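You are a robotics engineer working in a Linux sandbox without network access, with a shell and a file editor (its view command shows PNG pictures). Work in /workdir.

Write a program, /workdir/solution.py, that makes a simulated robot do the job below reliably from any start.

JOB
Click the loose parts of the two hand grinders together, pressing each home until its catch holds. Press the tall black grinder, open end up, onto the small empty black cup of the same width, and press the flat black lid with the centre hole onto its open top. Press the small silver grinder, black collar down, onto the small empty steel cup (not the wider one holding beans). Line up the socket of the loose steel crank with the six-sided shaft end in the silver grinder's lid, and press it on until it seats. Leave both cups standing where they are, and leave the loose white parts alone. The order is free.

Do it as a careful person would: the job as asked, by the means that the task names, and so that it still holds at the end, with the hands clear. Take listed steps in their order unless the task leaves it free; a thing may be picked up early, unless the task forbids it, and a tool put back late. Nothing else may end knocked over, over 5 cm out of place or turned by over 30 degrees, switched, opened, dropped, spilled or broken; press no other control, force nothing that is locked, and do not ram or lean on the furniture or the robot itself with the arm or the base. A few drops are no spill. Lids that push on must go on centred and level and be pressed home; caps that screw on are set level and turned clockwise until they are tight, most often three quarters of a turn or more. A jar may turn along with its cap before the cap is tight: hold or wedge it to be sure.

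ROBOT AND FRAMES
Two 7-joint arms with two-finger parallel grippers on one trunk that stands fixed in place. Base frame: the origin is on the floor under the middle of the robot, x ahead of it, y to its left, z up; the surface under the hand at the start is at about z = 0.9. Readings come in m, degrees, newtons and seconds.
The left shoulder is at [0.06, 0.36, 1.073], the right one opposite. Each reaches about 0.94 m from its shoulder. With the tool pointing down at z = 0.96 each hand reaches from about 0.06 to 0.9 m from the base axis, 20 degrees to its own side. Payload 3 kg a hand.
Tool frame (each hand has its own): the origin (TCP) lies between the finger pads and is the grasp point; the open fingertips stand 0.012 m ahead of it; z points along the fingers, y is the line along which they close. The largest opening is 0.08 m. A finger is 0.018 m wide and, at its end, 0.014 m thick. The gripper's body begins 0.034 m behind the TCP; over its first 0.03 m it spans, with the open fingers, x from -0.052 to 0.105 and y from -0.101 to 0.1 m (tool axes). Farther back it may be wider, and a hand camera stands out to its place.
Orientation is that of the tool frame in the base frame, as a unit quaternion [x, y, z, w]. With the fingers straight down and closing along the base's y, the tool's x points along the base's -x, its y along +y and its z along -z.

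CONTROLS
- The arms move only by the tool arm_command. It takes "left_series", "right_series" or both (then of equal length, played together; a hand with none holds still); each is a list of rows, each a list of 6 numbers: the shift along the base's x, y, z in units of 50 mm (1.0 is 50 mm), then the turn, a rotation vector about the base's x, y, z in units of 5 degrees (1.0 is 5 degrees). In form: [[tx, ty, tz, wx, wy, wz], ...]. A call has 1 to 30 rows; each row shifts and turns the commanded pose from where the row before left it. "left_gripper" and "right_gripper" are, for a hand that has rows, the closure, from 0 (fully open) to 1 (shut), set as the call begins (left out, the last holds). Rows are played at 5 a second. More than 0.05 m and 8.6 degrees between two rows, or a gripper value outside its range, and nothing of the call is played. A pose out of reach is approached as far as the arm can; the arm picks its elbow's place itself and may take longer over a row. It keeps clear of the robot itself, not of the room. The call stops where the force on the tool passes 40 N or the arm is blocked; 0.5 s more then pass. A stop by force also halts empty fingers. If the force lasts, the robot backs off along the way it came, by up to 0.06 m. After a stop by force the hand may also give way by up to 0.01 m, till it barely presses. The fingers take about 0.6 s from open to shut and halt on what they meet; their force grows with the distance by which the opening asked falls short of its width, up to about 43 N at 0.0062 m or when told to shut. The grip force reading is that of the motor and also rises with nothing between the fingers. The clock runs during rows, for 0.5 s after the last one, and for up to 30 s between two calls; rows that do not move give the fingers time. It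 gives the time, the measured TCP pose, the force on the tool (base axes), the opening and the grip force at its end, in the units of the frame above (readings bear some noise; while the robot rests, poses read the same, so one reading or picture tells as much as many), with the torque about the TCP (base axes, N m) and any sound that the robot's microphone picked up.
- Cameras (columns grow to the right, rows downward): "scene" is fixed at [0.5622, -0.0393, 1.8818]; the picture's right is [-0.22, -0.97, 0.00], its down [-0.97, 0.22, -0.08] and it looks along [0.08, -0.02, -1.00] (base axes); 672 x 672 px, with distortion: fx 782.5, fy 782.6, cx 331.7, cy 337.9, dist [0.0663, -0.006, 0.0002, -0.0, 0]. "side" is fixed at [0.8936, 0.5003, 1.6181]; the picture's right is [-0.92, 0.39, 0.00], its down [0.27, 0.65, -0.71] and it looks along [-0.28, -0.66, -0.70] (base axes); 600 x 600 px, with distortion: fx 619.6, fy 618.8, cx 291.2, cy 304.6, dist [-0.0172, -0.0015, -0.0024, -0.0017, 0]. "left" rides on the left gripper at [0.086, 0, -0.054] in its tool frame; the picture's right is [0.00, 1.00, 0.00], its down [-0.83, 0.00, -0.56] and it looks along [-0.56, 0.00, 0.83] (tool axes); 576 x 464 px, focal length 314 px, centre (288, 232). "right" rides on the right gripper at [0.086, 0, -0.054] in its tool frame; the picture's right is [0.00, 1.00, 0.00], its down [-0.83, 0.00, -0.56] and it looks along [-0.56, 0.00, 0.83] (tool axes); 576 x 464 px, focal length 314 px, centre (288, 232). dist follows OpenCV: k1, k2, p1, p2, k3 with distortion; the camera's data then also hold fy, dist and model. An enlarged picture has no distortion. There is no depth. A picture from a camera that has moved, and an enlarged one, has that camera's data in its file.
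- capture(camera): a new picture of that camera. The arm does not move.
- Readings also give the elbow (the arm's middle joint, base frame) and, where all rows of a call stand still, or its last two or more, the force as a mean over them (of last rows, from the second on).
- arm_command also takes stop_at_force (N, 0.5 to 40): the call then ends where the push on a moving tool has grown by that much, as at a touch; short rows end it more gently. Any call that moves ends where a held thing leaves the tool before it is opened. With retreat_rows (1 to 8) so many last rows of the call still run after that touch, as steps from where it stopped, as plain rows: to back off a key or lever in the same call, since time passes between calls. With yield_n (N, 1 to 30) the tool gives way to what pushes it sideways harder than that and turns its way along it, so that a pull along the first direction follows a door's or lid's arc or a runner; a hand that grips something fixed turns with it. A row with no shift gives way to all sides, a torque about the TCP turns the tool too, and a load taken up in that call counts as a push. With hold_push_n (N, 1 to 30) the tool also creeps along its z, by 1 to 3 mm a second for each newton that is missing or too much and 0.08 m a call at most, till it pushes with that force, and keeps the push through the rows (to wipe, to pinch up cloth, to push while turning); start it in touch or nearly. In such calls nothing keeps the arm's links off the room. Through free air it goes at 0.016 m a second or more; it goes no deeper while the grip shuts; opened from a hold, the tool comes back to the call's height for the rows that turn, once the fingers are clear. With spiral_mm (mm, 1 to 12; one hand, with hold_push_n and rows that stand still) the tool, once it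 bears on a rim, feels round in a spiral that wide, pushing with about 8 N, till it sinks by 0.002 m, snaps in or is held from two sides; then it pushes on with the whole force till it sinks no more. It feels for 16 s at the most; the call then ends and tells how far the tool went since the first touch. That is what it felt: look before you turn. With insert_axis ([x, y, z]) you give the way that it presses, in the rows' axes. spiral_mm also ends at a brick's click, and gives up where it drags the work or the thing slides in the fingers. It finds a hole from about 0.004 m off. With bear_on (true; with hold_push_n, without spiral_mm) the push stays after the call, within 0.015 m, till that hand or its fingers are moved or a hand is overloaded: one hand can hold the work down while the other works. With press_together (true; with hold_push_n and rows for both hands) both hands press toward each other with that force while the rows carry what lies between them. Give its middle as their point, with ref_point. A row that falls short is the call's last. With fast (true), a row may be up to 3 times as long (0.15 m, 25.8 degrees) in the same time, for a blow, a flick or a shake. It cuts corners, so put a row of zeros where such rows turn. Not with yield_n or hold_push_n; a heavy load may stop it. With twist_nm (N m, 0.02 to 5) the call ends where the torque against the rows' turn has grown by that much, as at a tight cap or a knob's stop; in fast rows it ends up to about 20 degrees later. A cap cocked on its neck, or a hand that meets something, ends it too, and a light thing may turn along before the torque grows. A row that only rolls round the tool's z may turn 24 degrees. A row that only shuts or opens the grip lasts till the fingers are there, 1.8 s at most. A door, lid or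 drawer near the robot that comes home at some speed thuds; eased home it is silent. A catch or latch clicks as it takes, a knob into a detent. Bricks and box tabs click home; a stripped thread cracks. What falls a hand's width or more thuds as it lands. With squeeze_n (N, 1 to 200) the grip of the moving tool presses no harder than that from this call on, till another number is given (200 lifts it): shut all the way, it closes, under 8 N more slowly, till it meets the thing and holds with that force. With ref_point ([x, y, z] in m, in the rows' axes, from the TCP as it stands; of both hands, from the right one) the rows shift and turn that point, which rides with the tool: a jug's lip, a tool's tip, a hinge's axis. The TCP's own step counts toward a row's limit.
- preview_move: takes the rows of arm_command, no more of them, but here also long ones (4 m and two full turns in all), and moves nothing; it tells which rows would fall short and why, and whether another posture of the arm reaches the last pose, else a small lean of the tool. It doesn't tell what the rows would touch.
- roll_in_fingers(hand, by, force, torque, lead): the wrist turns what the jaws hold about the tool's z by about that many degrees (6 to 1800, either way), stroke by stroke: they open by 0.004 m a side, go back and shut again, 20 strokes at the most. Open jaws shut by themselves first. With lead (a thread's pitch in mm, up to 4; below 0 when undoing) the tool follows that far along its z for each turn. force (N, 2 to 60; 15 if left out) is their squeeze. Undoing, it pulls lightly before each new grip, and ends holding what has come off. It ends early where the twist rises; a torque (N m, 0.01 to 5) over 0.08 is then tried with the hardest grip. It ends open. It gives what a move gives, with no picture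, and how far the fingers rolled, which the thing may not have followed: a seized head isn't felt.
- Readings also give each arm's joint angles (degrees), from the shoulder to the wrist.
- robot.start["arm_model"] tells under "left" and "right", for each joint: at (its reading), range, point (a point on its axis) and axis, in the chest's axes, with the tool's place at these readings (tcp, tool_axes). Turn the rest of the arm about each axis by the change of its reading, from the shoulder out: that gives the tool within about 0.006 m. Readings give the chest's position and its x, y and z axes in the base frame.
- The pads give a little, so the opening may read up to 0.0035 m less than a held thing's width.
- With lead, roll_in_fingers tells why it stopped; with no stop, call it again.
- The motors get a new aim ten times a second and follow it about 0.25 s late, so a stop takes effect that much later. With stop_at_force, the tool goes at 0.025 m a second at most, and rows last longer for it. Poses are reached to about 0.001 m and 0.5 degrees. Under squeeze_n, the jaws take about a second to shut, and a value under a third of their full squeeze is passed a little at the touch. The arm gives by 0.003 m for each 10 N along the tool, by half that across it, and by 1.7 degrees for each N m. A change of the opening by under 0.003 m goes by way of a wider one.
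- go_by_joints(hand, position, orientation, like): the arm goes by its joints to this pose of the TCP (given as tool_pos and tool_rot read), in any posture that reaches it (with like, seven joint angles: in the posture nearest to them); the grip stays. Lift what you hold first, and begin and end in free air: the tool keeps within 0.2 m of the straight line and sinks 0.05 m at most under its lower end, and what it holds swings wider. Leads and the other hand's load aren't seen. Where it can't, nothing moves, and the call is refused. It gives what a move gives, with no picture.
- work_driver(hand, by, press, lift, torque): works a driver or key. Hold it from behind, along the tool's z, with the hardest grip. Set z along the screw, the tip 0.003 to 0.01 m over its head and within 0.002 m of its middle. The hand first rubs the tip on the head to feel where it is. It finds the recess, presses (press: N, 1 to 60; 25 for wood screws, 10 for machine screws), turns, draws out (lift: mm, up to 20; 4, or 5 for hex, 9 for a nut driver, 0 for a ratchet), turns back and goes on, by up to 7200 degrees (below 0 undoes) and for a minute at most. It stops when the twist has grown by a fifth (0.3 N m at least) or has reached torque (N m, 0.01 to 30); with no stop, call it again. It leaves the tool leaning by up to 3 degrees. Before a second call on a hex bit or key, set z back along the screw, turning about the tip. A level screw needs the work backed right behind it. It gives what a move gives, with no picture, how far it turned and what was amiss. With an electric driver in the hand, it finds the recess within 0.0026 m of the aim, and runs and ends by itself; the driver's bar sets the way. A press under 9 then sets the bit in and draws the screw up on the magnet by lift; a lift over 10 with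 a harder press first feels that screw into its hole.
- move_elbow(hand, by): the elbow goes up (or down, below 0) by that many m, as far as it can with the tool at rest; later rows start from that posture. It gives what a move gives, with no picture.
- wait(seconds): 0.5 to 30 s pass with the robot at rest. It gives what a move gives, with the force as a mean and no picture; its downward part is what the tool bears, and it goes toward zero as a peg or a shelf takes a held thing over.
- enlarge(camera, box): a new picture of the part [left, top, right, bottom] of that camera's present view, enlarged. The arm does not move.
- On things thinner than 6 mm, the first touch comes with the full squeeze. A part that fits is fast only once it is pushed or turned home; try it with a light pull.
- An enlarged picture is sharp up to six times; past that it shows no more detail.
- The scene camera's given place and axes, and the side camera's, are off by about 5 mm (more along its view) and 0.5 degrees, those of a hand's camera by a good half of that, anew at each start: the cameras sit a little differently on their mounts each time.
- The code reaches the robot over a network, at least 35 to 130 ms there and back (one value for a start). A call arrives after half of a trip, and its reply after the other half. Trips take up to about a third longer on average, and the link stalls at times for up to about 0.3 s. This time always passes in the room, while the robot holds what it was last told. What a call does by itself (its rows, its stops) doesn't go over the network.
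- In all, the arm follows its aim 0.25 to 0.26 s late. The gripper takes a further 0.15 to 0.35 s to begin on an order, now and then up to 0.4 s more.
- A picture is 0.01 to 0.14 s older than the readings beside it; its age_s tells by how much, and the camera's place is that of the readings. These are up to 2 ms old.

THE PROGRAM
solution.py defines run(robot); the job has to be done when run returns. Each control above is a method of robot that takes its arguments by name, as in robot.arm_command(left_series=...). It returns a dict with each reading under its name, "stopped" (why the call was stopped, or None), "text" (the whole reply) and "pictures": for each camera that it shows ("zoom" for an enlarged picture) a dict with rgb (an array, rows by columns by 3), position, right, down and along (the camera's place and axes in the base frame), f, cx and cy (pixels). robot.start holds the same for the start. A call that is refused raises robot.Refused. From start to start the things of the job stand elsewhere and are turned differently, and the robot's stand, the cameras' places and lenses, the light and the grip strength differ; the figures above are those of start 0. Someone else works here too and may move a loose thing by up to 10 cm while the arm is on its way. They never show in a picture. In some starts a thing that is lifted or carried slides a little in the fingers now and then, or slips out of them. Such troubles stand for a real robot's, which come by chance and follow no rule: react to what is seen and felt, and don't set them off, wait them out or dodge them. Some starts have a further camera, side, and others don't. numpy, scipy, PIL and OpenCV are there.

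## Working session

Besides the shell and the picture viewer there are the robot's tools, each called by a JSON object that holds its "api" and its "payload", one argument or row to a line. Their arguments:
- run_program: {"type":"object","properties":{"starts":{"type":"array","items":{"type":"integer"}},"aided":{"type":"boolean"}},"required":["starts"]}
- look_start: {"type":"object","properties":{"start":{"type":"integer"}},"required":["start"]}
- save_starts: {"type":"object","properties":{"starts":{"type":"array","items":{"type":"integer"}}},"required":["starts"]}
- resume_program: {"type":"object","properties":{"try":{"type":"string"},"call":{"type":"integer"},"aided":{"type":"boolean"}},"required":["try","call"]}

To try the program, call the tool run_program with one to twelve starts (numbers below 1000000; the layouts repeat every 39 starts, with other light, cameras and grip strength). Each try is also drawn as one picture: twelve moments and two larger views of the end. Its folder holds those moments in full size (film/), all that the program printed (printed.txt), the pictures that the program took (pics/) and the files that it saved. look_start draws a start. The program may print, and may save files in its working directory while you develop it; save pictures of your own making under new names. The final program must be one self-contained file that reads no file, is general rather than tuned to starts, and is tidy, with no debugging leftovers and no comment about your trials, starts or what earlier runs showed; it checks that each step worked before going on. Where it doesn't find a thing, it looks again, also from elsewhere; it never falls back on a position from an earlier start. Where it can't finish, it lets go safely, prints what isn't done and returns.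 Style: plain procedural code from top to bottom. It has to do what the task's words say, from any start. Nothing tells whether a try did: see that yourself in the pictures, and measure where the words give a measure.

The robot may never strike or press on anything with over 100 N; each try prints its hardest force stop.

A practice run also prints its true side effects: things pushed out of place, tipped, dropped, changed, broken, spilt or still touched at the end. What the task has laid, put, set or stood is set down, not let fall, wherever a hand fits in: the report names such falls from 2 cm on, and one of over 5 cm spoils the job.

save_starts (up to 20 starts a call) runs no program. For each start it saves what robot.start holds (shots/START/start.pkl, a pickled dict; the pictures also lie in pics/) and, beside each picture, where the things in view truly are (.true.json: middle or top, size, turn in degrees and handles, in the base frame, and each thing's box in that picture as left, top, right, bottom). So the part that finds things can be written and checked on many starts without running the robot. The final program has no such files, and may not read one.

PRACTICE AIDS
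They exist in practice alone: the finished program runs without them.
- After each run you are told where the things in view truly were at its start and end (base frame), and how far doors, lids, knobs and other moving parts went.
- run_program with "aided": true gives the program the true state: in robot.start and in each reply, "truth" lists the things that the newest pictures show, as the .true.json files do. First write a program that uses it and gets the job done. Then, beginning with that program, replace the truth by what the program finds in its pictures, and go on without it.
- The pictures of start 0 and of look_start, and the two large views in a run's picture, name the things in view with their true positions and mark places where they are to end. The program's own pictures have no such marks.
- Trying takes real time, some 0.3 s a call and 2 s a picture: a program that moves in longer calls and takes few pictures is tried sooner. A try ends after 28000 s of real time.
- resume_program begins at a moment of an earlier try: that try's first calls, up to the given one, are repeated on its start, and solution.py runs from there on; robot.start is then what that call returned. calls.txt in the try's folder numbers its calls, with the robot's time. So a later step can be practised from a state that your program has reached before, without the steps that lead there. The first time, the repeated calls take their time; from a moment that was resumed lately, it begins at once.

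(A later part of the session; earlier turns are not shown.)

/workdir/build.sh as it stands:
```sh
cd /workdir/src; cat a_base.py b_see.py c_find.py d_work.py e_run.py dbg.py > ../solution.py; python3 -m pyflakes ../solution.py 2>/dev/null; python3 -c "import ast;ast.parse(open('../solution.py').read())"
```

```bash
cd /workdir; sh build.sh; wc src/*.py; cat src/a_base.py
```

```text
   402   2522  19272 src/a_base.py
   429   2749  22206 src/b_see.py
   261   1619  13375 src/c_find.py
   555   3314  26415 src/d_work.py
    20    214   2059 src/dbg.py
    69    237   2618 src/e_run.py
    46    174   2776 src/x_aid.py
     9     21    423 src/x_drop.py
    27     65   1052 src/x_g1.py
   104    363   6530 src/x_run1.py
    30     92   1382 src/x_t1.py
    19     46   1259 src/x_t2.py
    13     22    622 src/x_t3.py
    45    140   3022 src/x_t4.py
    46    128   2678 src/x_t5.py
    11     36    795 src/x_t6.py
    13     34    480 src/x_t7.py
     2      7    142 src/x_t8.py
    12     43    656 src/x_t9.py
  2113  11826 107762 total
"""Click the loose parts of two hand grinders together.

Each joint is made the same way: find the things, measure the seat and the part
with a hand camera, choose a grip that is in reach and clear of the neighbours,
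carry the part over, check how it sits in the fingers, feel it in, press it home.
Lengths are in metres and angles in degrees, in the base frame unless noted.
"""
import cv2
import numpy as np
from scipy import ndimage
from scipy.optimize import least_squares
from scipy.spatial import ConvexHull
from scipy.spatial.transform import Rotation

# ---------------------------------------------------------------- the robot

HANDS = ("left", "right")
SHOULDER = {"left": np.array([0.06, 0.36, 1.073]), "right": np.array([0.06, -0.36, 1.073])}
WRIST_SIGN = {"left": -1, "right": 1}   # the two wrists turn farthest in opposite senses
WRIST_RANGE = (-100, 195)               # usable heading of the tool against the arm's own
ARM_LENGTH = 0.708                      # shoulder to wrist, a little short of stretched
UP = np.array([0.0, 0.0, 1.0])
POINT_DOWN = np.diag([-1.0, 1.0, -1.0])
CAMERA_PLACE = np.array([0.0861, 0.0, -0.0545])
CAMERA_AXES = np.array([[0, -0.828, -0.5607], [1, 0, 0], [0, -0.5607, 0.828]])
FINGERTIP = 0.012                       # how far the fingertips stand ahead of the TCP
FINGER_WIDTH = 0.018
PALM = 0.031                            # how far behind the TCP a held thing may reach

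# Balls (x, y, z, radius) in the tool frame that cover the hand, its camera and the wrist.
HAND_BALLS = np.array(
    [[0, y, z, 0.022] for y in np.linspace(-0.084, 0.084, 9) for z in (-0.052, -0.075, -0.095)]
    + [[-0.038, 0, z, 0.022] for z in (-0.055, -0.072)]
    + [[0.094, 0, -0.066, 0.021], [0.07, 0, -0.078, 0.01], [0.05, 0, -0.086, 0.01]]
    + [[0, y, -0.13, 0.03] for y in (-0.07, 0.07)]
    + [[0, 0, z, 0.05] for z in (-0.135, -0.17, -0.21)])

# ---------------------------------------------------------------- the things

RADIUS = 0.0235                         # of both grinders, their cups and the lid
SHAFT_CORNER = 0.003                    # from the middle of the six-sided shaft end to a corner
SHAFT_DEPTH = 0.002                     # of the shaft end under the silver grinder's top

# A round thing's origin is the middle of its top, the crank's the top of its socket.
HEIGHT = {"black cup": 0.052, "steel cup": 0.052, "black grinder": 0.1225, "silver grinder": 0.1058,
          "lid": 0.013, "crank": 0.0152}
SEAT = {"black grinder": "black cup", "silver grinder": "steel cup", "lid": "black grinder", "crank": "silver grinder"}
RISE = {"black grinder": 0.0996, "silver grinder": 0.0837, "lid": 0.0095, "crank": 0.004}   # over the seat, when home
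TIP = {"black grinder": 0.115, "silver grinder": 0.0985, "lid": 0.013, "crank": 0.0145}      # the edge that goes in first
WIDTH = {"black grinder": 0.0467, "silver grinder": 0.0467, "lid": 0.0457, "crank": 0.0126}  # as the shut jaws read it
HANGING = {"lid": 0.048, "crank": 0.123}   # the fingers' height over the table when it hangs clear from them

# How bright each top is against the wood.
SHADE = {"black cup": (0, 0.3), "steel cup": (0.3, 1), "lid": (0.3, 1), "silver grinder": (0.75, 9),
         "black grinder": (0, 0.75)}

# The circles that show on each thing's top (radii) and round each part's wall (radius, depth).
TOP_RINGS = {"black cup": (0.0235, 0.0224), "steel cup": (0.0235, 0.0224), "black grinder": (0.0235, 0.0209),
             "silver grinder": (0.0233, 0.0082, 0.0058), "lid": (0.023, 0.0082, 0.0057)}
SIDE_RINGS = {"black grinder": ((RADIUS, 0.0107), (RADIUS, 0.0131), (RADIUS, 0.0992), (0.0218, 0.1148)),
              "silver grinder": ((RADIUS, 0.0073), (RADIUS, 0.0179), (RADIUS, 0.0203), (RADIUS, 0.0832),
                                 (0.0218, 0.0974)),
              "lid": ((RADIUS, 0.0066),)}
UNDER_RINGS = ((RADIUS, 0.0074), (0.0057, 0.0074), (0.0202, 0.013), (0.0183, 0.013))   # on an upturned lid

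# The crank's x points to the knob and its z along the socket.
CRANK_PITCH = 11.4                      # it lies with its knob end down by so much
CAP_RADIUS = 0.00435
SOCKET_RADIUS = 0.00495
SOCKET_END = 0.014                      # where the socket's wall ends, short of its bevel
CRANK_SIDE = np.array([[-6.8, 3.5, -0.35], [-5.65, 5.45, -0.35], [0, 6.7, -0.35], [27, 5.95, -0.35],
                       [33, 5.8, 0.85], [52, 6, 7.2], [76, 7.25, 7.2]]) / 1000
CRANK_RIDGES = np.array([[-6.75, 3.5, -2.3], [83, 5, 10.5], [83, 5, 43.5]]) / 1000   # ends of edges across it
KNOB = np.array([0.095, 0, 0.027])      # the middle of the knob, which spins
KNOB_SIZE = np.array([0.028, 0.019, 0.035])
CRANK_BALLS = np.array([[0, 0, -0.007, 0.008], [0.015, 0, -0.001, 0.007], [0.03, 0, -0.001, 0.007],
                        [0.045, 0, 0.005, 0.007], [0.06, 0, 0.006, 0.007], [0.075, 0, 0.006, 0.008],
                        [0.095, 0, 0.018, 0.017], [0.095, 0, 0.031, 0.017]])

AREA = ([0.4, -0.72], [1.1, 0.72])      # the part of the table that is searched and mapped
# Where the left hand looks at the table from: x, y, heading and lean. The right one mirrors it.
LOOKOUTS = ((0.5, 0.36, -10, -10), (0.56, 0.1, 0, -10), (0.76, 0.1, 180, -22), (0.76, 0.36, -170, -22))
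# Lines of sight of a hand camera: length, angle from the tool's z towards the fingers, and angle to the side.
SIGHTS = ((0.15, 44, 0), (0.17, 34, 0), (0.2, 20, 0), (0.24, 36, 0))
LOADED_SIGHTS = ((0.17, 34, 0), (0.2, 20, 0), (0.22, 12, 0), (0.21, 25, -26), (0.21, 25, 26))
TALLEST = 0.26                          # the hands start higher over the table than this
PATIENCE = 20                           # how many setbacks are borne before giving up
FINE = 0.002                            # cell of the maps in which things are sought
COARSE = 0.006                          # cell of the map of everything else on the table

# What the program has learned so far: the last reply, the cameras' true mounts, the
# table's height, where things stand and what each hand carries.
state = {}


# ---------------------------------------------------------------- geometry

def turn(axes, angles):
    return Rotation.from_euler(axes, angles, degrees=True).as_matrix()


def angle_between(axes, other):
    return np.degrees(Rotation.from_matrix(axes @ other.T).magnitude())


def whim():
    """A small random cost that grows with the setbacks, so that what has failed is not just done again."""
    return min(state["setbacks"], 4) * state["random"].uniform()


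def attitude(heading, lean):
    """Tool axes with level jaws; a positive lean points the fingers away from the camera."""
    return turn("ZY", [heading, -lean]) @ POINT_DOWN


def bearing(hand, place):
    return np.degrees(np.arctan2(place[1] - SHOULDER[hand][1], place[0] - SHOULDER[hand][0]))


def tool_angles(hand, place, axes):
    """Heading, roll and pitch of the tool, the heading unwrapped the way the wrist can turn."""
    angles = Rotation.from_matrix(axes @ POINT_DOWN).as_euler("ZXY", degrees=True)
    ahead, sign = bearing(hand, place), WRIST_SIGN[hand]
    angles[0] = ahead + sign * ((sign * (angles[0] - ahead) + 135) % 360 - 135)
    return angles


def wrist_place(hand, place, axes):
    flange = place - 0.207 * axes[:, 2]
    out = flange - SHOULDER[hand]
    out = out - (out @ axes[:, 2]) * axes[:, 2]
    return flange - 0.088 * out / np.linalg.norm(out)


def stretch(hand, place, axes):
    return np.linalg.norm(wrist_place(hand, place, axes) - SHOULDER[hand])


def in_reach(hand, place, axes):
    for other, spot, other_axes in state["unreached"]:
        if other == hand and np.linalg.norm(spot - place) < 0.06 and np.trace(axes.T @ other_axes) > 2.88:
            return False
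    twist = WRIST_SIGN[hand] * (tool_angles(hand, place, axes)[0] - bearing(hand, place))
    return WRIST_RANGE[0] <= twist <= WRIST_RANGE[1] and 0.25 < stretch(hand, place, axes) < ARM_LENGTH


def circle(centre, radius, count=120):
    angle = np.arange(count) * 2 * np.pi / count
    return np.asarray(centre) + radius * np.stack([np.cos(angle), np.sin(angle), 0 * angle], -1)


def placed(balls, place, axes):
    return np.c_[place + balls[:, :3] @ axes.T, balls[:, 3]]


# ---------------------------------------------------------------- keeping clear

def balls_of(name):
    """Balls (x, y, z, radius) in a thing's own frame that cover it."""
    if name == "crank":
        return CRANK_BALLS
    if name == "lid":
        return np.c_[circle(-0.006 * UP, 0.015, 8), np.full(8, 0.009)]
    return np.array([[0, 0, -depth, 0.025] for depth in np.linspace(0.015, HEIGHT[name] - 0.02, 6)])


def is_fallen(name):
    return state["things"][name]["axes"][2, 2] < 0.5


def middle_of(name):
    return (balls_of(name)[:, :3].min(0) + balls_of(name)[:, :3].max(0)) / 2


def from_edge(places):
    """How far inside the table's outline the places are."""
    return -(places[..., :2] @ state["outline"][:, :2].T + state["outline"][:, 2]).max(-1)


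def obstacles(without=()):
    """The things of the job as upright columns (x, y, radius, top)."""
    columns = [np.zeros((0, 4))]
    for name, thing in state["things"].items():
        if name in without:
            continue
        if name == "crank" or is_fallen(name):
            balls = placed(balls_of(name), thing["place"], thing["axes"])
            columns.append(np.c_[balls[:, :2], balls[:, 3], balls[:, 2] + balls[:, 3]])
        else:
            columns.append([[*thing["place"][:2], RADIUS, thing["place"][2] + 0.007]])
    return np.vstack(columns)


def gaps_to(columns, balls):
    """Each ball's distance from the columns and from everything else that stands on the table."""
    cells = ((balls[:, :3] - [*AREA[0], state["table"]]) / COARSE).T[::-1]
    others = ndimage.map_coordinates(state["room"], cells, order=1, mode="nearest")
    aside = np.linalg.norm(balls[:, None, :2] - columns[:, :2], axis=2) - columns[:, 2]
    above = balls[:, None, 2] - columns[:, 3]
    things = np.hypot(np.maximum(aside, 0), np.maximum(above, 0)).min(1, initial=1)
    return np.minimum(things, others) - balls[:, 3]


def clearance(hand, place, axes, columns, opening=0.08, load=None):
    """Least distance of the hand, the forearm and the load (balls, tool frame) from the things."""
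    fingers = np.array([[0, side * (opening / 2 + out), z, 0.011]
                        for side in (-1, 1) for out, z in ((0.006, 0.004), (0.012, -0.01), (0.019, -0.025))])
    wrist = wrist_place(hand, place, axes)
    back = SHOULDER[hand] + 0.25 * UP - wrist
    bulge = 0.075 * np.cross(place - 0.207 * axes[:, 2] - wrist, axes[:, 2]) / 0.088
    forearm = [[*(wrist + aside + back * along / np.linalg.norm(back)), 0.07]
               for along in (0, 0.07, 0.14, 0.21) for aside in (0, bulge)]
    body = np.vstack([placed(HAND_BALLS, place, axes), forearm])
    loose = placed(fingers if load is None else np.vstack([fingers, load]), place, axes)
    over_table = (body[:, 2] - body[:, 3]).min() - state["table"]
    return min(over_table, gaps_to(columns, np.vstack([body, loose])).min())


# ---------------------------------------------------------------- moving

def tool_pose(hand):
    reply = state["reply"]
    return np.array(reply[hand + "_tool_pos"]), Rotation.from_quat(reply[hand + "_tool_rot"]).as_matrix()


def opening_of(hand):
    return state["reply"][hand + "_finger_gap"]


def listen(reply):
    state["clicks"] += "snap" in reply["text"] or "click" in reply["text"]


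def play(robot, hand, rows, **options):
    """Play rows of [shift, turn] and keep track of the pose commanded; return why they were stopped, if so."""
    rows = np.array(rows, float)
    for part in np.split(rows, range(30, len(rows), 30)):
        reply = robot.arm_command(**{hand + "_series": (part / [0.05, 0.05, 0.05, 5, 5, 5]).tolist()}, **options)
        state["reply"], stopped = reply, reply["stopped"]
        listen(reply)
        place, axes = state["aim"][hand]
        for row in part:
            place, axes = place + row[:3], Rotation.from_rotvec(row[3:], degrees=True).as_matrix() @ axes
        state["aim"][hand] = place, axes
        trace(hand, reply, options)  #DBG
        if stopped or "hold_push_n" in options:
            touched = not stopped or "changed by" in stopped
            state["aim"][hand] = tool_pose(hand)[0], axes if touched else tool_pose(hand)[1]
        if stopped:
            return stopped
    return None


def poses_along(hand, corners, step, twist):
    """Poses along straight lines through the corner poses, the first corner left out."""
    poses = []
    for (place, axes), (next_place, next_axes) in zip(corners, corners[1:]):
        angles, next_angles = tool_angles(hand, place, axes), tool_angles(hand, next_place, next_axes)
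        count = int(max(np.linalg.norm(next_place - place) / step, np.linalg.norm(next_angles - angles) / twist)) + 1
        for share in np.arange(1, count + 1) / count:
            poses.append((place + share * (next_place - place),
                          turn("ZXY", angles + share * (next_angles - angles)) @ POINT_DOWN))
    return poses


def move(robot, hand, corners, step=0.035):
    """Move along straight lines through the corner poses; the last row is short, so that it ends true."""
    last, rows = state["aim"][hand], []
    for pose in poses_along(hand, [last] + corners, step, 7.5):
        rows.append(np.r_[pose[0] - last[0], Rotation.from_matrix(pose[1] @ last[1].T).as_rotvec(degrees=True)])
        last = pose
    stopped = play(robot, hand, rows[:-1] + [0.85 * rows[-1], 0.15 * rows[-1], np.zeros(6)])
    place, axes = state["aim"][hand]
    state["aim"][hand] = place + 0.4 * (tool_pose(hand)[0] - place), axes
    return stopped


def lift(robot, hand, height):
    place, axes = state["aim"][hand]
    move(robot, hand, [(place + height * UP, axes)], step=0.01)


def lower(robot, hand, way, force, step=0.002):
    """Go straight down till the push has grown by the force; say whether it has."""
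    count = int(way / step) + 1
    return bool(play(robot, hand, [[0, 0, -way / count, 0, 0, 0]] * count, stop_at_force=force))


def creep(robot, hand, way):
    """Sink with a light push till the tool bears on something; say whether it does within the way."""
    top = tool_pose(hand)[0][2]
    while tool_pose(hand)[0][2] > top - way:
        height = tool_pose(hand)[0][2]
        play(robot, hand, [np.zeros(6)] * 6, hold_push_n=3, insert_axis=[0, 0, -1])
        check_load(hand)
        if height - tool_pose(hand)[0][2] < 0.004:
            return True
    return False


def settle(robot, hand, place, axes, point=np.zeros(3)):
    """Go to the pose, again and again, till a point of the tool truly stands over its place."""
    move(robot, hand, [(place, axes)], step=0.01)
    for _ in range(7):
        now, now_axes = tool_pose(hand)
        aim = place + (axes - now_axes) @ point
        if np.linalg.norm((now - aim)[:2]) < 0.0004:
            return
        move(robot, hand, [(aim + 0.003 * UP, axes), (aim, axes)], step=0.01)


def set_jaws(robot, hand, opening, squeeze=200):
    closure = float(np.clip(1 - opening / 0.08, 0, 1))
    play(robot, hand, [np.zeros(6)] * 4, squeeze_n=squeeze, **{hand + "_gripper": closure})


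def within_reach(hand, place, axes):
    """The place, drawn towards the shoulder as far as the arm's length asks."""
    inward = (SHOULDER[hand] - place) * [1, 1, 0]
    for _ in range(40):
        if stretch(hand, place, axes) < ARM_LENGTH:
            break
        place = place + 0.005 * inward / np.linalg.norm(inward)
    return place


def route(hand, place, axes):
    """Corner poses of the lowest way to the pose: straight up, across in free air and straight down."""
    held = state["held"][hand]
    columns, load = obstacles(), held["balls"] if held else None
    start, goal, ways = state["aim"][hand], (place, axes), []
    for height in [0, *(state["table"] + np.arange(0.1, 0.41, 0.03))]:
        up, down = ((np.r_[end[0][:2], max(end[0][2], height)], end[1]) for end in (start, goal))
        legs = [[(within_reach(hand, *pose), pose[1]) for pose in poses_along(hand, leg, 0.02, 7)]
                for leg in ([start, up], [up, down], [down, goal])]
        across = legs[0][-1:] + legs[1]
        room = min(clearance(hand, *pose, columns, opening_of(hand), load) for pose in across)
        if held:
            room = min(room, *((placed(load, *pose) @ [0, 0, 1, -1]).min() - state["table"] for pose in across))
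        ways.append((room, sum(legs, [])))
        if room > 0.025:
            break
    return thinned(hand, start, max(ways, key=lambda way: way[0])[1])


def thinned(hand, start, poses):
    """Drop the poses that lie on the straight line between their neighbours."""
    points = np.array([np.r_[place, tool_angles(hand, place, axes) * 0.003] for place, axes in [start] + poses])
    bends = np.linalg.norm(np.diff(points, 2, axis=0), axis=1) > 0.0005
    return [pose for pose, bend in zip(poses, bends) if bend] + poses[-1:]


def travel(robot, hand, place, axes, exact=True):
    """Go to a pose over the things on the table; raises if the hand does not get there, and remembers that."""
    for _ in range(2):
        stopped = move(robot, hand, route(hand, place, axes), step=0.02 if state["held"][hand] else 0.035)
        check_load(hand)
        if stopped:
            raise RuntimeError(f"the {hand} hand was stopped on its way: {stopped}")
        now, now_axes = tool_pose(hand)
        if np.linalg.norm(now - place) < 0.005 and angle_between(now_axes, axes) < 2:
            return
        state["aim"][hand] = now, now_axes
    state["unreached"].append((hand, place, axes))
    if exact:
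        raise RuntimeError(f"the {hand} hand did not reach its place")


def skim(robot, hand, place):
    """Carry the load low towards the place as far as the way is free; say whether it has gone anywhere."""
    (start, axes), columns, free = state["aim"][hand], obstacles(), []
    for pose in poses_along(hand, [(start, axes), (np.r_[place[:2], start[2]], axes)], 0.01, 7):
        room = clearance(hand, *pose, columns, opening_of(hand), state["held"][hand]["balls"])
        if room < 0.03 or not in_reach(hand, *pose):
            break
        free.append(pose)
    if len(free) > 2:
        move(robot, hand, free[-1:], step=0.015)
        check_load(hand)
    return len(free) > 2


def check_load(hand):
    held = state["held"][hand]
    if held and opening_of(hand) < held["width"] - 0.006:
        state["held"][hand] = None
        raise RuntimeError(f"the {held['name']} slipped out of the fingers")


def rise(robot, hand):
    """Go straight up over everything that may stand on the table."""
    place, axes = state["aim"][hand] = tool_pose(hand)
    if place[2] < state["table"] + TALLEST:
        line = poses_along(hand, [(place, axes), (np.r_[place[:2], state["table"] + TALLEST + 0.03], axes)], 0.02, 7)
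        move(robot, hand, [(within_reach(hand, *pose), axes) for pose in line])


def park(robot, hand):
    """Bring the empty hand back to where it hides nothing and is out of the other one's way."""
    place = np.array([0.38, SHOULDER[hand][1], state["table"] + 0.35])
    if np.linalg.norm(tool_pose(hand)[0] - place) > 0.01:
        travel(robot, hand, place, attitude(0, 0), exact=False)
```

```bash
cd /workdir; cat src/b_see.py
```

```text
# ---------------------------------------------------------------- pictures

def mounted(view, mount):
    """Place and axes of the camera of a view; a hand camera's follow from the tool and its mount."""
    if view["hand"] is None:
        return view["position"], np.array([view["right"], view["down"], view["along"]]).T
    place, axes = view["tool"]
    tilt = Rotation.from_rotvec(mount[3:]).as_matrix()
    return place + axes @ (CAMERA_PLACE + mount[:3]), axes @ tilt @ CAMERA_AXES


def camera_of(view):
    return mounted(view, state["mount"].get(view["hand"]))


def project(view, points):
    """Pixels (column, row) at which the points show; those behind the camera land far outside."""
    place, axes = camera_of(view)
    local = (np.asarray(points) - place) @ axes
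    flat = local[..., :2] / np.maximum(local[..., 2:], 1e-4)
    if view.get("dist") is not None:
        square = np.minimum((flat ** 2).sum(-1, keepdims=True), 1)
        flat = flat * (1 + view["dist"][0] * square + view["dist"][1] * square ** 2)
    return flat * [view["f"], view.get("fy", view["f"])] + [view["cx"] - 0.5, view["cy"] - 0.5]


def onto_plane(view, pixels, height, camera=None):
    """Where the sight lines through the pixels of a hand camera meet a level plane."""
    place, axes = camera or camera_of(view)
    flat = (pixels - [view["cx"] - 0.5, view["cy"] - 0.5]) / view["f"]
    rays = np.c_[flat, np.ones(len(flat))] @ axes.T
    return place + rays * (height - place[2]) / rays[:, 2:]


def as_view(reply, picture, hand):
    state["truth"] = reply.get("truth")  #DBG
    listen(reply)
    view = dict(picture, hand=hand, tool=tool_pose(hand) if hand else None)
    keep(view)  #DBG
    return with_maps(view)


def with_maps(view):
    """Add brightness, greyness (high on steel, below zero on wood) and woodiness to a view."""
    red, green, blue = cv2.split(cv2.GaussianBlur(view["rgb"].astype(np.float32), (0, 0), 0.8))
    view["light"] = (red + green + blue) / 3
    view["grey"] = blue - 0.55 * red
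    view["wood"] = (red - blue) / (red + 25)
    view["edges"] = edge_field(view["rgb"])
    return view


def capture(robot, camera):
    reply = robot.capture(camera=camera)
    return as_view(reply, reply["pictures"][camera], camera if camera in HANDS else None)


def close_up(robot, hand, points, margin):
    """An enlarged picture from the hand's camera that takes in the points and a margin round them."""
    points = (np.reshape(points, (-1, 1, 3)) + margin * np.vstack([np.eye(3), -np.eye(3)])).reshape(-1, 3)
    plain = dict(state["lens"][hand], hand=hand, tool=tool_pose(hand))
    size = np.array(plain["rgb"].shape[1::-1], float)
    pixels = np.clip(project(plain, points), 0, size)
    half = size / 2 * np.clip((np.ptp(pixels, axis=0) / size).max(), 1 / 6, 0.95)
    middle = np.clip((pixels.min(0) + pixels.max(0)) / 2, half, size - half)
    reply = robot.enlarge(camera=hand, box=[float(edge) for edge in np.r_[middle - half, middle + half]])
    return as_view(reply, reply["pictures"]["zoom"], hand)


def close_up_of(robot, hand, outline, place, axes, margin):
    """An enlarged picture of a thing that is thought to have that pose."""
    eye = (camera_of({"hand": hand, "tool": tool_pose(hand)})[0] - place) @ axes
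    return close_up(robot, hand, place + outline(eye)[:, 0] @ axes.T, margin)


def sample(image, pixels):
    """The image's values at the pixels, NaN outside of it."""
    return ndimage.map_coordinates(image, [pixels[..., 1], pixels[..., 0]], order=1, cval=np.nan)


def edges_across(view, image, points, outward, span):
    """Per point, the pixel within span along outward where the image falls most, and that fall."""
    start = project(view, points)
    way = project(view, points + 0.0005 * outward) - start
    scale = np.linalg.norm(way, axis=1, keepdims=True) / 0.0005
    reach = np.clip(span * scale, 2.5, 100)
    steps = np.arange(-reach.max() - 3, reach.max() + 3, 0.25)
    lines = start[:, None] + steps[:, None] * (way / scale / 0.0005)[:, None]
    fall = -4 * np.nan_to_num(ndimage.gaussian_filter1d(sample(image, lines), 3, axis=1, order=1))
    fall[np.abs(steps) > reach] = 0
    best = fall.argmax(1)
    return lines[np.arange(len(best)), best], fall.max(1)


# ---------------------------------------------------------------- fitting outlines

def edge_field(rgb):
    """Per pixel, twice the angle of the edge there as a vector, of length near 1 on any clear edge."""
    image = cv2.GaussianBlur(np.sqrt(rgb.astype(np.float32) + 10), (0, 0), 0.9)
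    field = -((cv2.Sobel(image, cv2.CV_32F, 1, 0) + 1j * cv2.Sobel(image, cv2.CV_32F, 0, 1)) ** 2).sum(2)
    strength = np.abs(field)
    floor = 8 * np.median(strength) + 0.5
    field = field / np.sqrt((strength + floor) * (cv2.dilate(strength, np.ones((5, 5))) + floor))
    return np.dstack([field.real, field.imag]).astype(np.float32)


def ring_edges(radius, height, count=48, eye=None):
    """Edges (point, direction) round the z axis; with an eye, those on the wall that it faces."""
    outward = circle([0, 0, 0], 1, count)
    edges = np.stack([radius * outward + height * UP, np.cross(UP, outward)], 1)
    return edges if eye is None else edges[outward @ eye > radius + 0.15 * np.linalg.norm(eye[:2])]


def line_edges(corners, step):
    """Edges (point, direction) along straight lines through the corners."""
    edges = []
    for start, end in zip(np.array(corners), np.array(corners[1:])):
        length = np.linalg.norm(end - start)
        count = max(1, round(length / step))
        edges += [[start + (end - start) * (index + 0.5) / count, (end - start) / length] for index in range(count)]
    return np.array(edges)


def wall_edges(radius, low, high, eye, step=0.004):
    """The two straight outlines of a round wall, as the eye sees them."""
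    ahead, aside = np.arctan2(eye[1], eye[0]), np.arccos(radius / max(np.linalg.norm(eye[:2]), radius))
    feet = [radius * np.array([np.cos(angle), np.sin(angle), 0]) for angle in (ahead - aside, ahead + aside)]
    return np.vstack([line_edges([foot + low * UP, foot + high * UP], step) for foot in feet])


def top_edges(name):
    return np.vstack([ring_edges(radius, 0, 40) for radius in TOP_RINGS[name]])


def hexagon_edges(eye):
    """The shaft's end, with a corner on the x axis."""
    return line_edges(circle([0, 0, 0], SHAFT_CORNER, 6)[[0, 1, 2, 3, 4, 5, 0]], 0.0007)


def crank_profile(eye):
    """The crank's edges for an eye beside it."""
    near = np.vstack([CRANK_SIDE[2:], [0.1, 0.0071, 0.0073]]) * [1, np.sign(eye[1]), 1]
    edges = [line_edges(near, 0.004), line_edges(near - 0.0022 * UP, 0.004),
             wall_edges(SOCKET_RADIUS, -SOCKET_END, -0.004, eye, 0.002),
             ring_edges(SOCKET_RADIUS, -SOCKET_END, 18, eye)]
    length, _, height = KNOB_SIZE / 2
    knob = [wall_edges(length, 0.002 - height, height - 0.002, eye - KNOB, 0.003)]
    knob += [line_edges([[x, near[0, 1], end] for x in (0.004 - length, length - 0.004)], 0.003) for end in (-height, height)]
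    return np.vstack(edges + [np.vstack(knob) + [KNOB, np.zeros(3)]])


def crank_edges(eye):
    if eye[2] < 0.65 * abs(eye[1]) and abs(eye[1]) > 0.5 * abs(eye[0] - 0.05):
        return crank_profile(eye)
    sides = np.vstack([(CRANK_SIDE * [1, -1, 1])[::-1], CRANK_SIDE])
    edges = [ring_edges(CAP_RADIUS, 0, 40), line_edges(sides[5:-5], 0.001), line_edges(sides[:6], 0.003),
             line_edges(sides[-6:], 0.003)]
    if eye[2] < -1.4 * eye[0]:   # from behind, the socket shows under the head, and from lower still the knob's ends
        edges += [wall_edges(SOCKET_RADIUS, 0.0005 - SOCKET_END, -0.0085, eye, 0.0007),
                  ring_edges(SOCKET_RADIUS, -SOCKET_END, 48, eye)]
        edges += [line_edges([end * [1, -1, 1], end], 0.001) for end in CRANK_RIDGES[:1 + 2 * (eye[2] < -0.3 * eye[0])]]
    edges = np.vstack(edges)
    sight = (edges[:, 0] - eye) / np.linalg.norm(edges[:, 0] - eye, axis=1, keepdims=True)
    return edges[np.abs((sight * edges[:, 1]).sum(1)) < 0.98]


def edges_of(name, eye):
    """The edges that the eye sees of a thing, in the thing's frame."""
    if name == "crank":
        return crank_edges(eye)
    if name == "lid" and eye[2] < 0:
        return np.vstack([ring_edges(radius, -depth) for radius, depth in UNDER_RINGS])
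    edges = [ring_edges(radius, -depth, 64, eye) for radius, depth in SIDE_RINGS.get(name, ())]
    if "grinder" in name:
        return np.vstack(edges + [wall_edges(RADIUS, -RISE[name], -0.03, eye), ring_edges(RADIUS, 0, 64, eye)])
    return np.vstack(edges + [top_edges(name)])


def edge_scores(view, field, edges, places, axes):
    """For each pose, how well the edges lie on edges of the picture, from -1 to 1."""
    points, ways = (edges[:, part] @ axes.transpose(0, 2, 1) for part in (0, 1))
    pixels = project(view, places[:, None] + points)
    way = (project(view, places[:, None] + points + 0.0005 * ways) - pixels) @ [1, 1j]
    way = (way / (np.abs(way) + 1e-9)) ** 2
    seen = cv2.remap(field, np.clip(pixels, -9, 9999).astype(np.float32), None, cv2.INTER_LINEAR)
    return (seen[..., 0] * way.real + seen[..., 1] * way.imag).mean(1)


def fit_outline(views, outline, place, axes, spread, frame=np.eye(3)):
    """The pose at which the outline fits the views best, its score, and the score of the pose given.

    outline(eye) gives a thing's edges in its own frame. The search covers spread: three
    shifts and three turns about the thing's origin, both in the axes of the frame.
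    """
    random, spread = np.random.default_rng(0), np.array(spread, float)
    eyes = [(camera_of(view)[0] - place) @ axes for view in views]
    outlines = [outline(eye) for eye in eyes]
    fields = {blur: [cv2.GaussianBlur(view["edges"], (0, 0), 0.3 + blur * view["f"] / np.linalg.norm(eye))
                     for view, eye in zip(views, eyes)] for blur in (0.0008, 0.0004, 0.0002, 0.0)}

    def poses(trials):
        change = trials * spread
        turns = Rotation.from_rotvec(change[:, 3:] @ frame.T, degrees=True).as_matrix()
        return place + change[:, :3] @ frame.T, turns @ axes

    def worth(trials, blur):
        scores = np.mean([edge_scores(*one, *poses(trials)) for one in zip(views, fields[blur], outlines)], 0)
        return scores * (1 - 0.01 * (trials ** 2).sum(1))

    def refined(trials):
        for blur in np.repeat(list(fields), 5):
            best = trials[np.argsort(-worth(trials, blur))[:20]]
            first, second, third = best[random.integers(0, len(best), (3, 150))]
            noise = random.normal(0, 1, (150, 6)) * (0.002 + 20 * blur) * random.uniform(0, 2, (150, 1))
            trials = np.vstack([best, first + 0.7 * (second - third) + noise * (spread > 0)])
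        return best[0]

    found = [np.zeros(6), refined(random.normal(0, 0.05, (200, 6)) * (spread > 0))]
    trials = random.uniform(-1, 1, (5000, 6)) * (spread > 0)
    trials[3000:] *= random.choice([0.07, 1], (2000, 6))
    trials = trials[np.argsort(-worth(trials, max(fields)))]
    while len(found) < 6 and len(trials):
        near = np.linalg.norm((trials - trials[0]) * spread / np.repeat([0.0025, 6], 3), axis=1) < 1
        found.append(refined(trials[near]))
        trials = trials[~near]
    scores = worth(np.array(found), 0.0)
    places, turns = poses(np.array(found))
    return places[scores.argmax()], turns[scores.argmax()], scores.max(), scores[0]


# ---------------------------------------------------------------- measuring round tops

def trace_rim(view, name, guess, search):
    """Pixels on the outline of the round top that is within search of the guess, or None."""
    place = fit_outline([view], lambda eye: top_edges(name), guess, np.eye(3), [search, search, 0, 0, 0, 0])[0]
    fit = np.r_[place[:2], RADIUS]
    outward = circle([0, 0, 0], 1)
    for span in (0.0018, 0.001, 0.0006):
        pixels, fall = edges_across(view, view["grey"], np.r_[fit[:2], guess[2]] + fit[2] * outward, outward, span)
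        flat = onto_plane(view, pixels, guess[2])[:, :2]

        def misses(fit):
            return (np.linalg.norm(flat - fit[:2], axis=1) - fit[2]) * (fall > 1.5)

        fit = least_squares(misses, fit, loss="cauchy", f_scale=0.0001, x_scale=0.001).x
        if np.abs(fit - [*place[:2], RADIUS]).max() > 0.005:
            print("   rim", view.get("id"), "lost")  #DBG
            return None
    good = (fall > 1.5) & (np.abs(misses(fit)) < 0.0002)
    print("   rim", view.get("id"), (fit * 1000).round(2), good.mean().round(2))  #DBG
    return pixels[good] if good.mean() > 0.55 and abs(fit[2] - RADIUS) < 0.0018 else None


def rim_misses(traces, rim, mount=None):
    """How far the traced pixels lie off a level circle (x, y, z, radius), as the cameras see it."""
    misses = []
    for view, pixels in traces:
        camera = camera_of(view) if mount is None else mounted(view, mount)
        out = onto_plane(view, pixels, rim[2], camera) - rim[:3]
        sight = (rim[:3] - camera[0]) / np.linalg.norm(rim[:3] - camera[0])
        away = np.linalg.norm(out, axis=1)
        misses.append((away - rim[3]) * np.sqrt(1 - (out @ sight / away) ** 2) / np.sqrt(len(pixels)))
    return np.concatenate(misses)


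def viewpoints(hand, spot, size=0):
    """Tool poses, in reach and in free air, from which the camera sees past the fingers to a thing of that size."""
    columns, held, found = obstacles(), state["held"][hand], []
    for distance, angle, aside in LOADED_SIGHTS if held else SIGHTS:
        sight = turn("xy", [aside, -angle])[:, 2]
        if distance * np.radians(56 - angle) < size or (held and hides(held["balls"], sight)):
            continue
        for axes in [attitude(bearing(hand, spot) + heading, lean)
                     for heading in range(-180, 180, 20) for lean in range(-45, 31, 15)]:
            along = axes @ sight
            place = spot - distance * along - axes @ CAMERA_PLACE
            if -along[2] < 0.6 or not in_reach(hand, place, axes):
                continue
            line = np.c_[spot + 0.01 * UP - np.linspace(0.05 + size, distance, 8)[:, None] * along, np.full(8, 0.024)]
            load = placed(held["balls"], place, axes) if held else np.zeros((0, 4))
            if (clearance(hand, place, axes, columns, load=held and held["balls"]) > 0.02
                    and gaps_to(columns, line).min() > 0 and (load[:, 2] - load[:, 3] > state["table"] + 0.02).all()):
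                found.append({"pose": (place, axes), "sight": along, "distance": distance, "angle": angle,
                              "slant": np.degrees(np.arccos(min(1, -along[2]))), "angles": tool_angles(hand, place, axes)})
    return found


def hides(balls, sight):
    """Whether the balls, in the tool frame, cover what the hand's camera sees in that direction."""
    centres = balls[:, :3] - CAMERA_PLACE
    distances = np.linalg.norm(centres, axis=1)
    return (np.arccos(centres @ sight / distances) < balls[:, 3] / distances + 0.13).any()


def best_viewpoints(hand, spot, heading, size=0):
    """A steep viewpoint, and a second one from another side near the heading the hand will need."""
    found = viewpoints(hand, spot, size)
    if not found:
        raise RuntimeError("no viewpoint is in reach")
    first = min(found, key=lambda one: (one["slant"] + 200 * one["distance"] + 0.05 * abs(one["angles"][0] - heading)
                                        + 5 * whim()))

    def cost(one):
        apart = np.degrees(np.arccos(np.clip(one["sight"] @ first["sight"], -1, 1)))
        return (3 * max(0, 28 - apart) + 0.5 * one["slant"] + 200 * one["distance"]
                + 0.3 * abs(one["angles"][0] - heading) + 5 * whim())

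    return [first, min(found, key=cost)]


def look_at_rim(robot, hand, name, viewpoint, guess, search):
    travel(robot, hand, *viewpoint["pose"], exact=False)
    view = close_up(robot, hand, circle(guess, RADIUS, 12), search + 0.004)
    pixels = trace_rim(view, name, guess, search)
    if pixels is None:
        return None
    flat = onto_plane(view, pixels, guess[2])
    fit = least_squares(lambda fit: np.linalg.norm(flat[:, :2] - fit[:2], axis=1) - fit[2],
                        np.r_[guess[:2], RADIUS], x_scale=0.001).x
    guess[:2] = fit[:2]
    return view, pixels


def doubt(name, complaint):
    """Forget a thing's place, so that the next search prefers another; return the error to raise."""
    state["doubts"].append((name, state["things"].pop(name)["place"]))
    return RuntimeError(f"the {name} {complaint}")


def bare_tops():
    """The round things whose tops show."""
    hidden = [SEAT[part] for part in SEAT.keys() - state["loose"] - {"crank"}]
    return [name for name in SHADE if name not in hidden]


def standing_height(name):
    """How high over the table a thing's origin is, be it loose or home on its seat."""
    return standing_height(SEAT[name]) + RISE[name] if name in SEAT.keys() - state["loose"] else HEIGHT[name]


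def measure_top(robot, hand, name, heading):
    """Measure the middle of a thing's round top from two sides; raises if it is not there."""
    thing = state["things"][name]
    guess, traces = thing["place"].copy(), []
    for viewpoint in best_viewpoints(hand, guess, heading):
        traces.append(look_at_rim(robot, hand, name, viewpoint, guess, 0.004 if traces else 0.015))
        if traces[-1] is None:
            raise doubt(name, "is not where it was seen")
    fit = least_squares(lambda rim: rim_misses(traces, rim), np.r_[guess, RADIUS], x_scale=0.001)
    print("   top", name, (fit.x * 1000).round(2), (np.linalg.norm(fit.fun) * 1000).round(3))  #DBG
    if np.linalg.norm(fit.fun) > 0.0006 or abs(fit.x[3] - RADIUS) > 0.0008 or abs(fit.x[2] - guess[2]) > 0.003:
        raise doubt(name, "does not look as it should")
    state["tables"].append(fit.x[2] - standing_height(name))
    state["table"] = np.median(state["tables"])
    thing["place"] = np.r_[fit.x[:2], state["table"] + standing_height(name)]
    return [view for view, _ in traces]


def measure_shaft(views):
    """Find how the six-sided shaft end in the silver grinder's lid is turned."""
    thing = state["things"]["silver grinder"]
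    _, thing["axes"], score, _ = fit_outline(views, hexagon_edges, thing["place"] - SHAFT_DEPTH * UP, np.eye(3),
                                             [0.0005, 0.0005, 0, 0, 0, 31])
    print("   shaft", Rotation.from_matrix(thing["axes"]).as_rotvec(degrees=True)[2].round(1), round(score, 2), [t["yaw"] for t in state["truth"] or [] if t["name"] == "small coffee grinder"])  #DBG
    if score < 0.3:
        raise RuntimeError("the shaft end does not show clearly")


def measure_lying(robot, hand, name, guesses, heading):
    """Look from two sides at a part that lies in about one of these poses; say whether it does, and note which."""
    def outline(eye):
        return edges_of(name, eye)

    points = np.vstack([placed(balls_of(name), *guess)[:, :3] for guess in guesses])
    views = []
    for viewpoint in best_viewpoints(hand, points.mean(0), heading, 0.05):
        travel(robot, hand, *viewpoint["pose"], exact=False)
        views.append(close_up(robot, hand, points, 0.035))
    fits = []
    for place, axes in guesses:
        for shift in (-0.015, 0, 0.015):
            ahead = shift * axes[:, 0 if name == "crank" else 2] * [1, 1, 0]
            fits.append(fit_outline(views, outline, place + ahead, axes, [0.012, 0.012, 0, 0, 0, 12]))
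    place, axes, _, _ = max(fits, key=lambda fit: fit[2])
    place, axes, score, _ = fit_outline(views, outline, place, axes, [0.002, 0.002, 0.002, 0, 0, 1])
    print("   lying", name, views[0]["id"], (place * 1000).round(2), (np.degrees(np.arctan2(*axes[1::-1, 0 if name == "crank" else 2])).round(1), axes[2].round(1).tolist()), round(score, 2), np.round(sorted(fit[2] for fit in fits)[::-1][:7], 2))  #DBG
    if score > 0.42:
        state["things"][name] = {"place": place, "axes": axes}
    return score > 0.42


def calibrate(robot, hand):
    """Find how the camera truly sits on the hand, from views all round a thing's round top."""
    if hand in state["calibrated"]:
        return
    options = {name: [one for one in viewpoints(hand, state["things"][name]["place"]) if one["slant"] < 46]
               for name in bare_tops() if name in state["things"] and not is_fallen(name)
               and name not in state["loose"] & {"lid"} and (name != SEAT["crank"] or "crank" in state["loose"])}
    name = max(options, key=lambda name: len(options[name]) * (1 + 0.3 * whim()), default=None)
    if name is None or len(options[name]) < 7:
        raise RuntimeError("no round top can be seen from all sides")
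    guess, found = state["things"][name]["place"].copy(), options[name]
    traits = np.array([np.r_[one["pose"][1].ravel(), one["angle"] / 30, one["distance"] / 0.1] for one in found])
    chosen = [0]
    while len(chosen) < 7:
        chosen.append(np.linalg.norm(traits[:, None] - traits[chosen], axis=2).min(1).argmax())
    traces = []
    for viewpoint in sorted((found[index] for index in chosen), key=lambda one: WRIST_SIGN[hand] * one["angles"][0]):
        traces.append(look_at_rim(robot, hand, name, viewpoint, guess, 0.012 if any(traces) else 0.02))
        if traces.count(None) > 1:
            raise doubt(name, "is not where it was seen")
    traces = [one for one in traces if one]
    weights = np.repeat([0.0001 / 0.003, 0.0001 / 0.005], 3)
    fit = least_squares(lambda x: np.r_[rim_misses(traces, x[:4], x[4:]), x[4:] * weights],
                        np.r_[guess, RADIUS, np.zeros(6)], x_scale=0.001)
    print("   cal", hand, name, (fit.x * 1000).round(2), (np.linalg.norm(fit.fun) * 1000).round(3))  #DBG
    if np.linalg.norm(fit.fun) > 0.0007 or abs(fit.x[3] - RADIUS) > 0.0008:
        raise RuntimeError(f"the views of the {name} do not agree")
    state["mount"][hand] = fit.x[4:]
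    state["calibrated"].add(hand)
    state["things"][name]["place"] = fit.x[:3]


def level_grid(low, high, height, cell):
    """Points on a level plane; x grows along the columns and y down the rows."""
    x, y = np.meshgrid(np.arange(low[0], high[0], cell), np.arange(low[1], high[1], cell))
    return np.stack([x, y, np.full_like(x, height)], -1)
```

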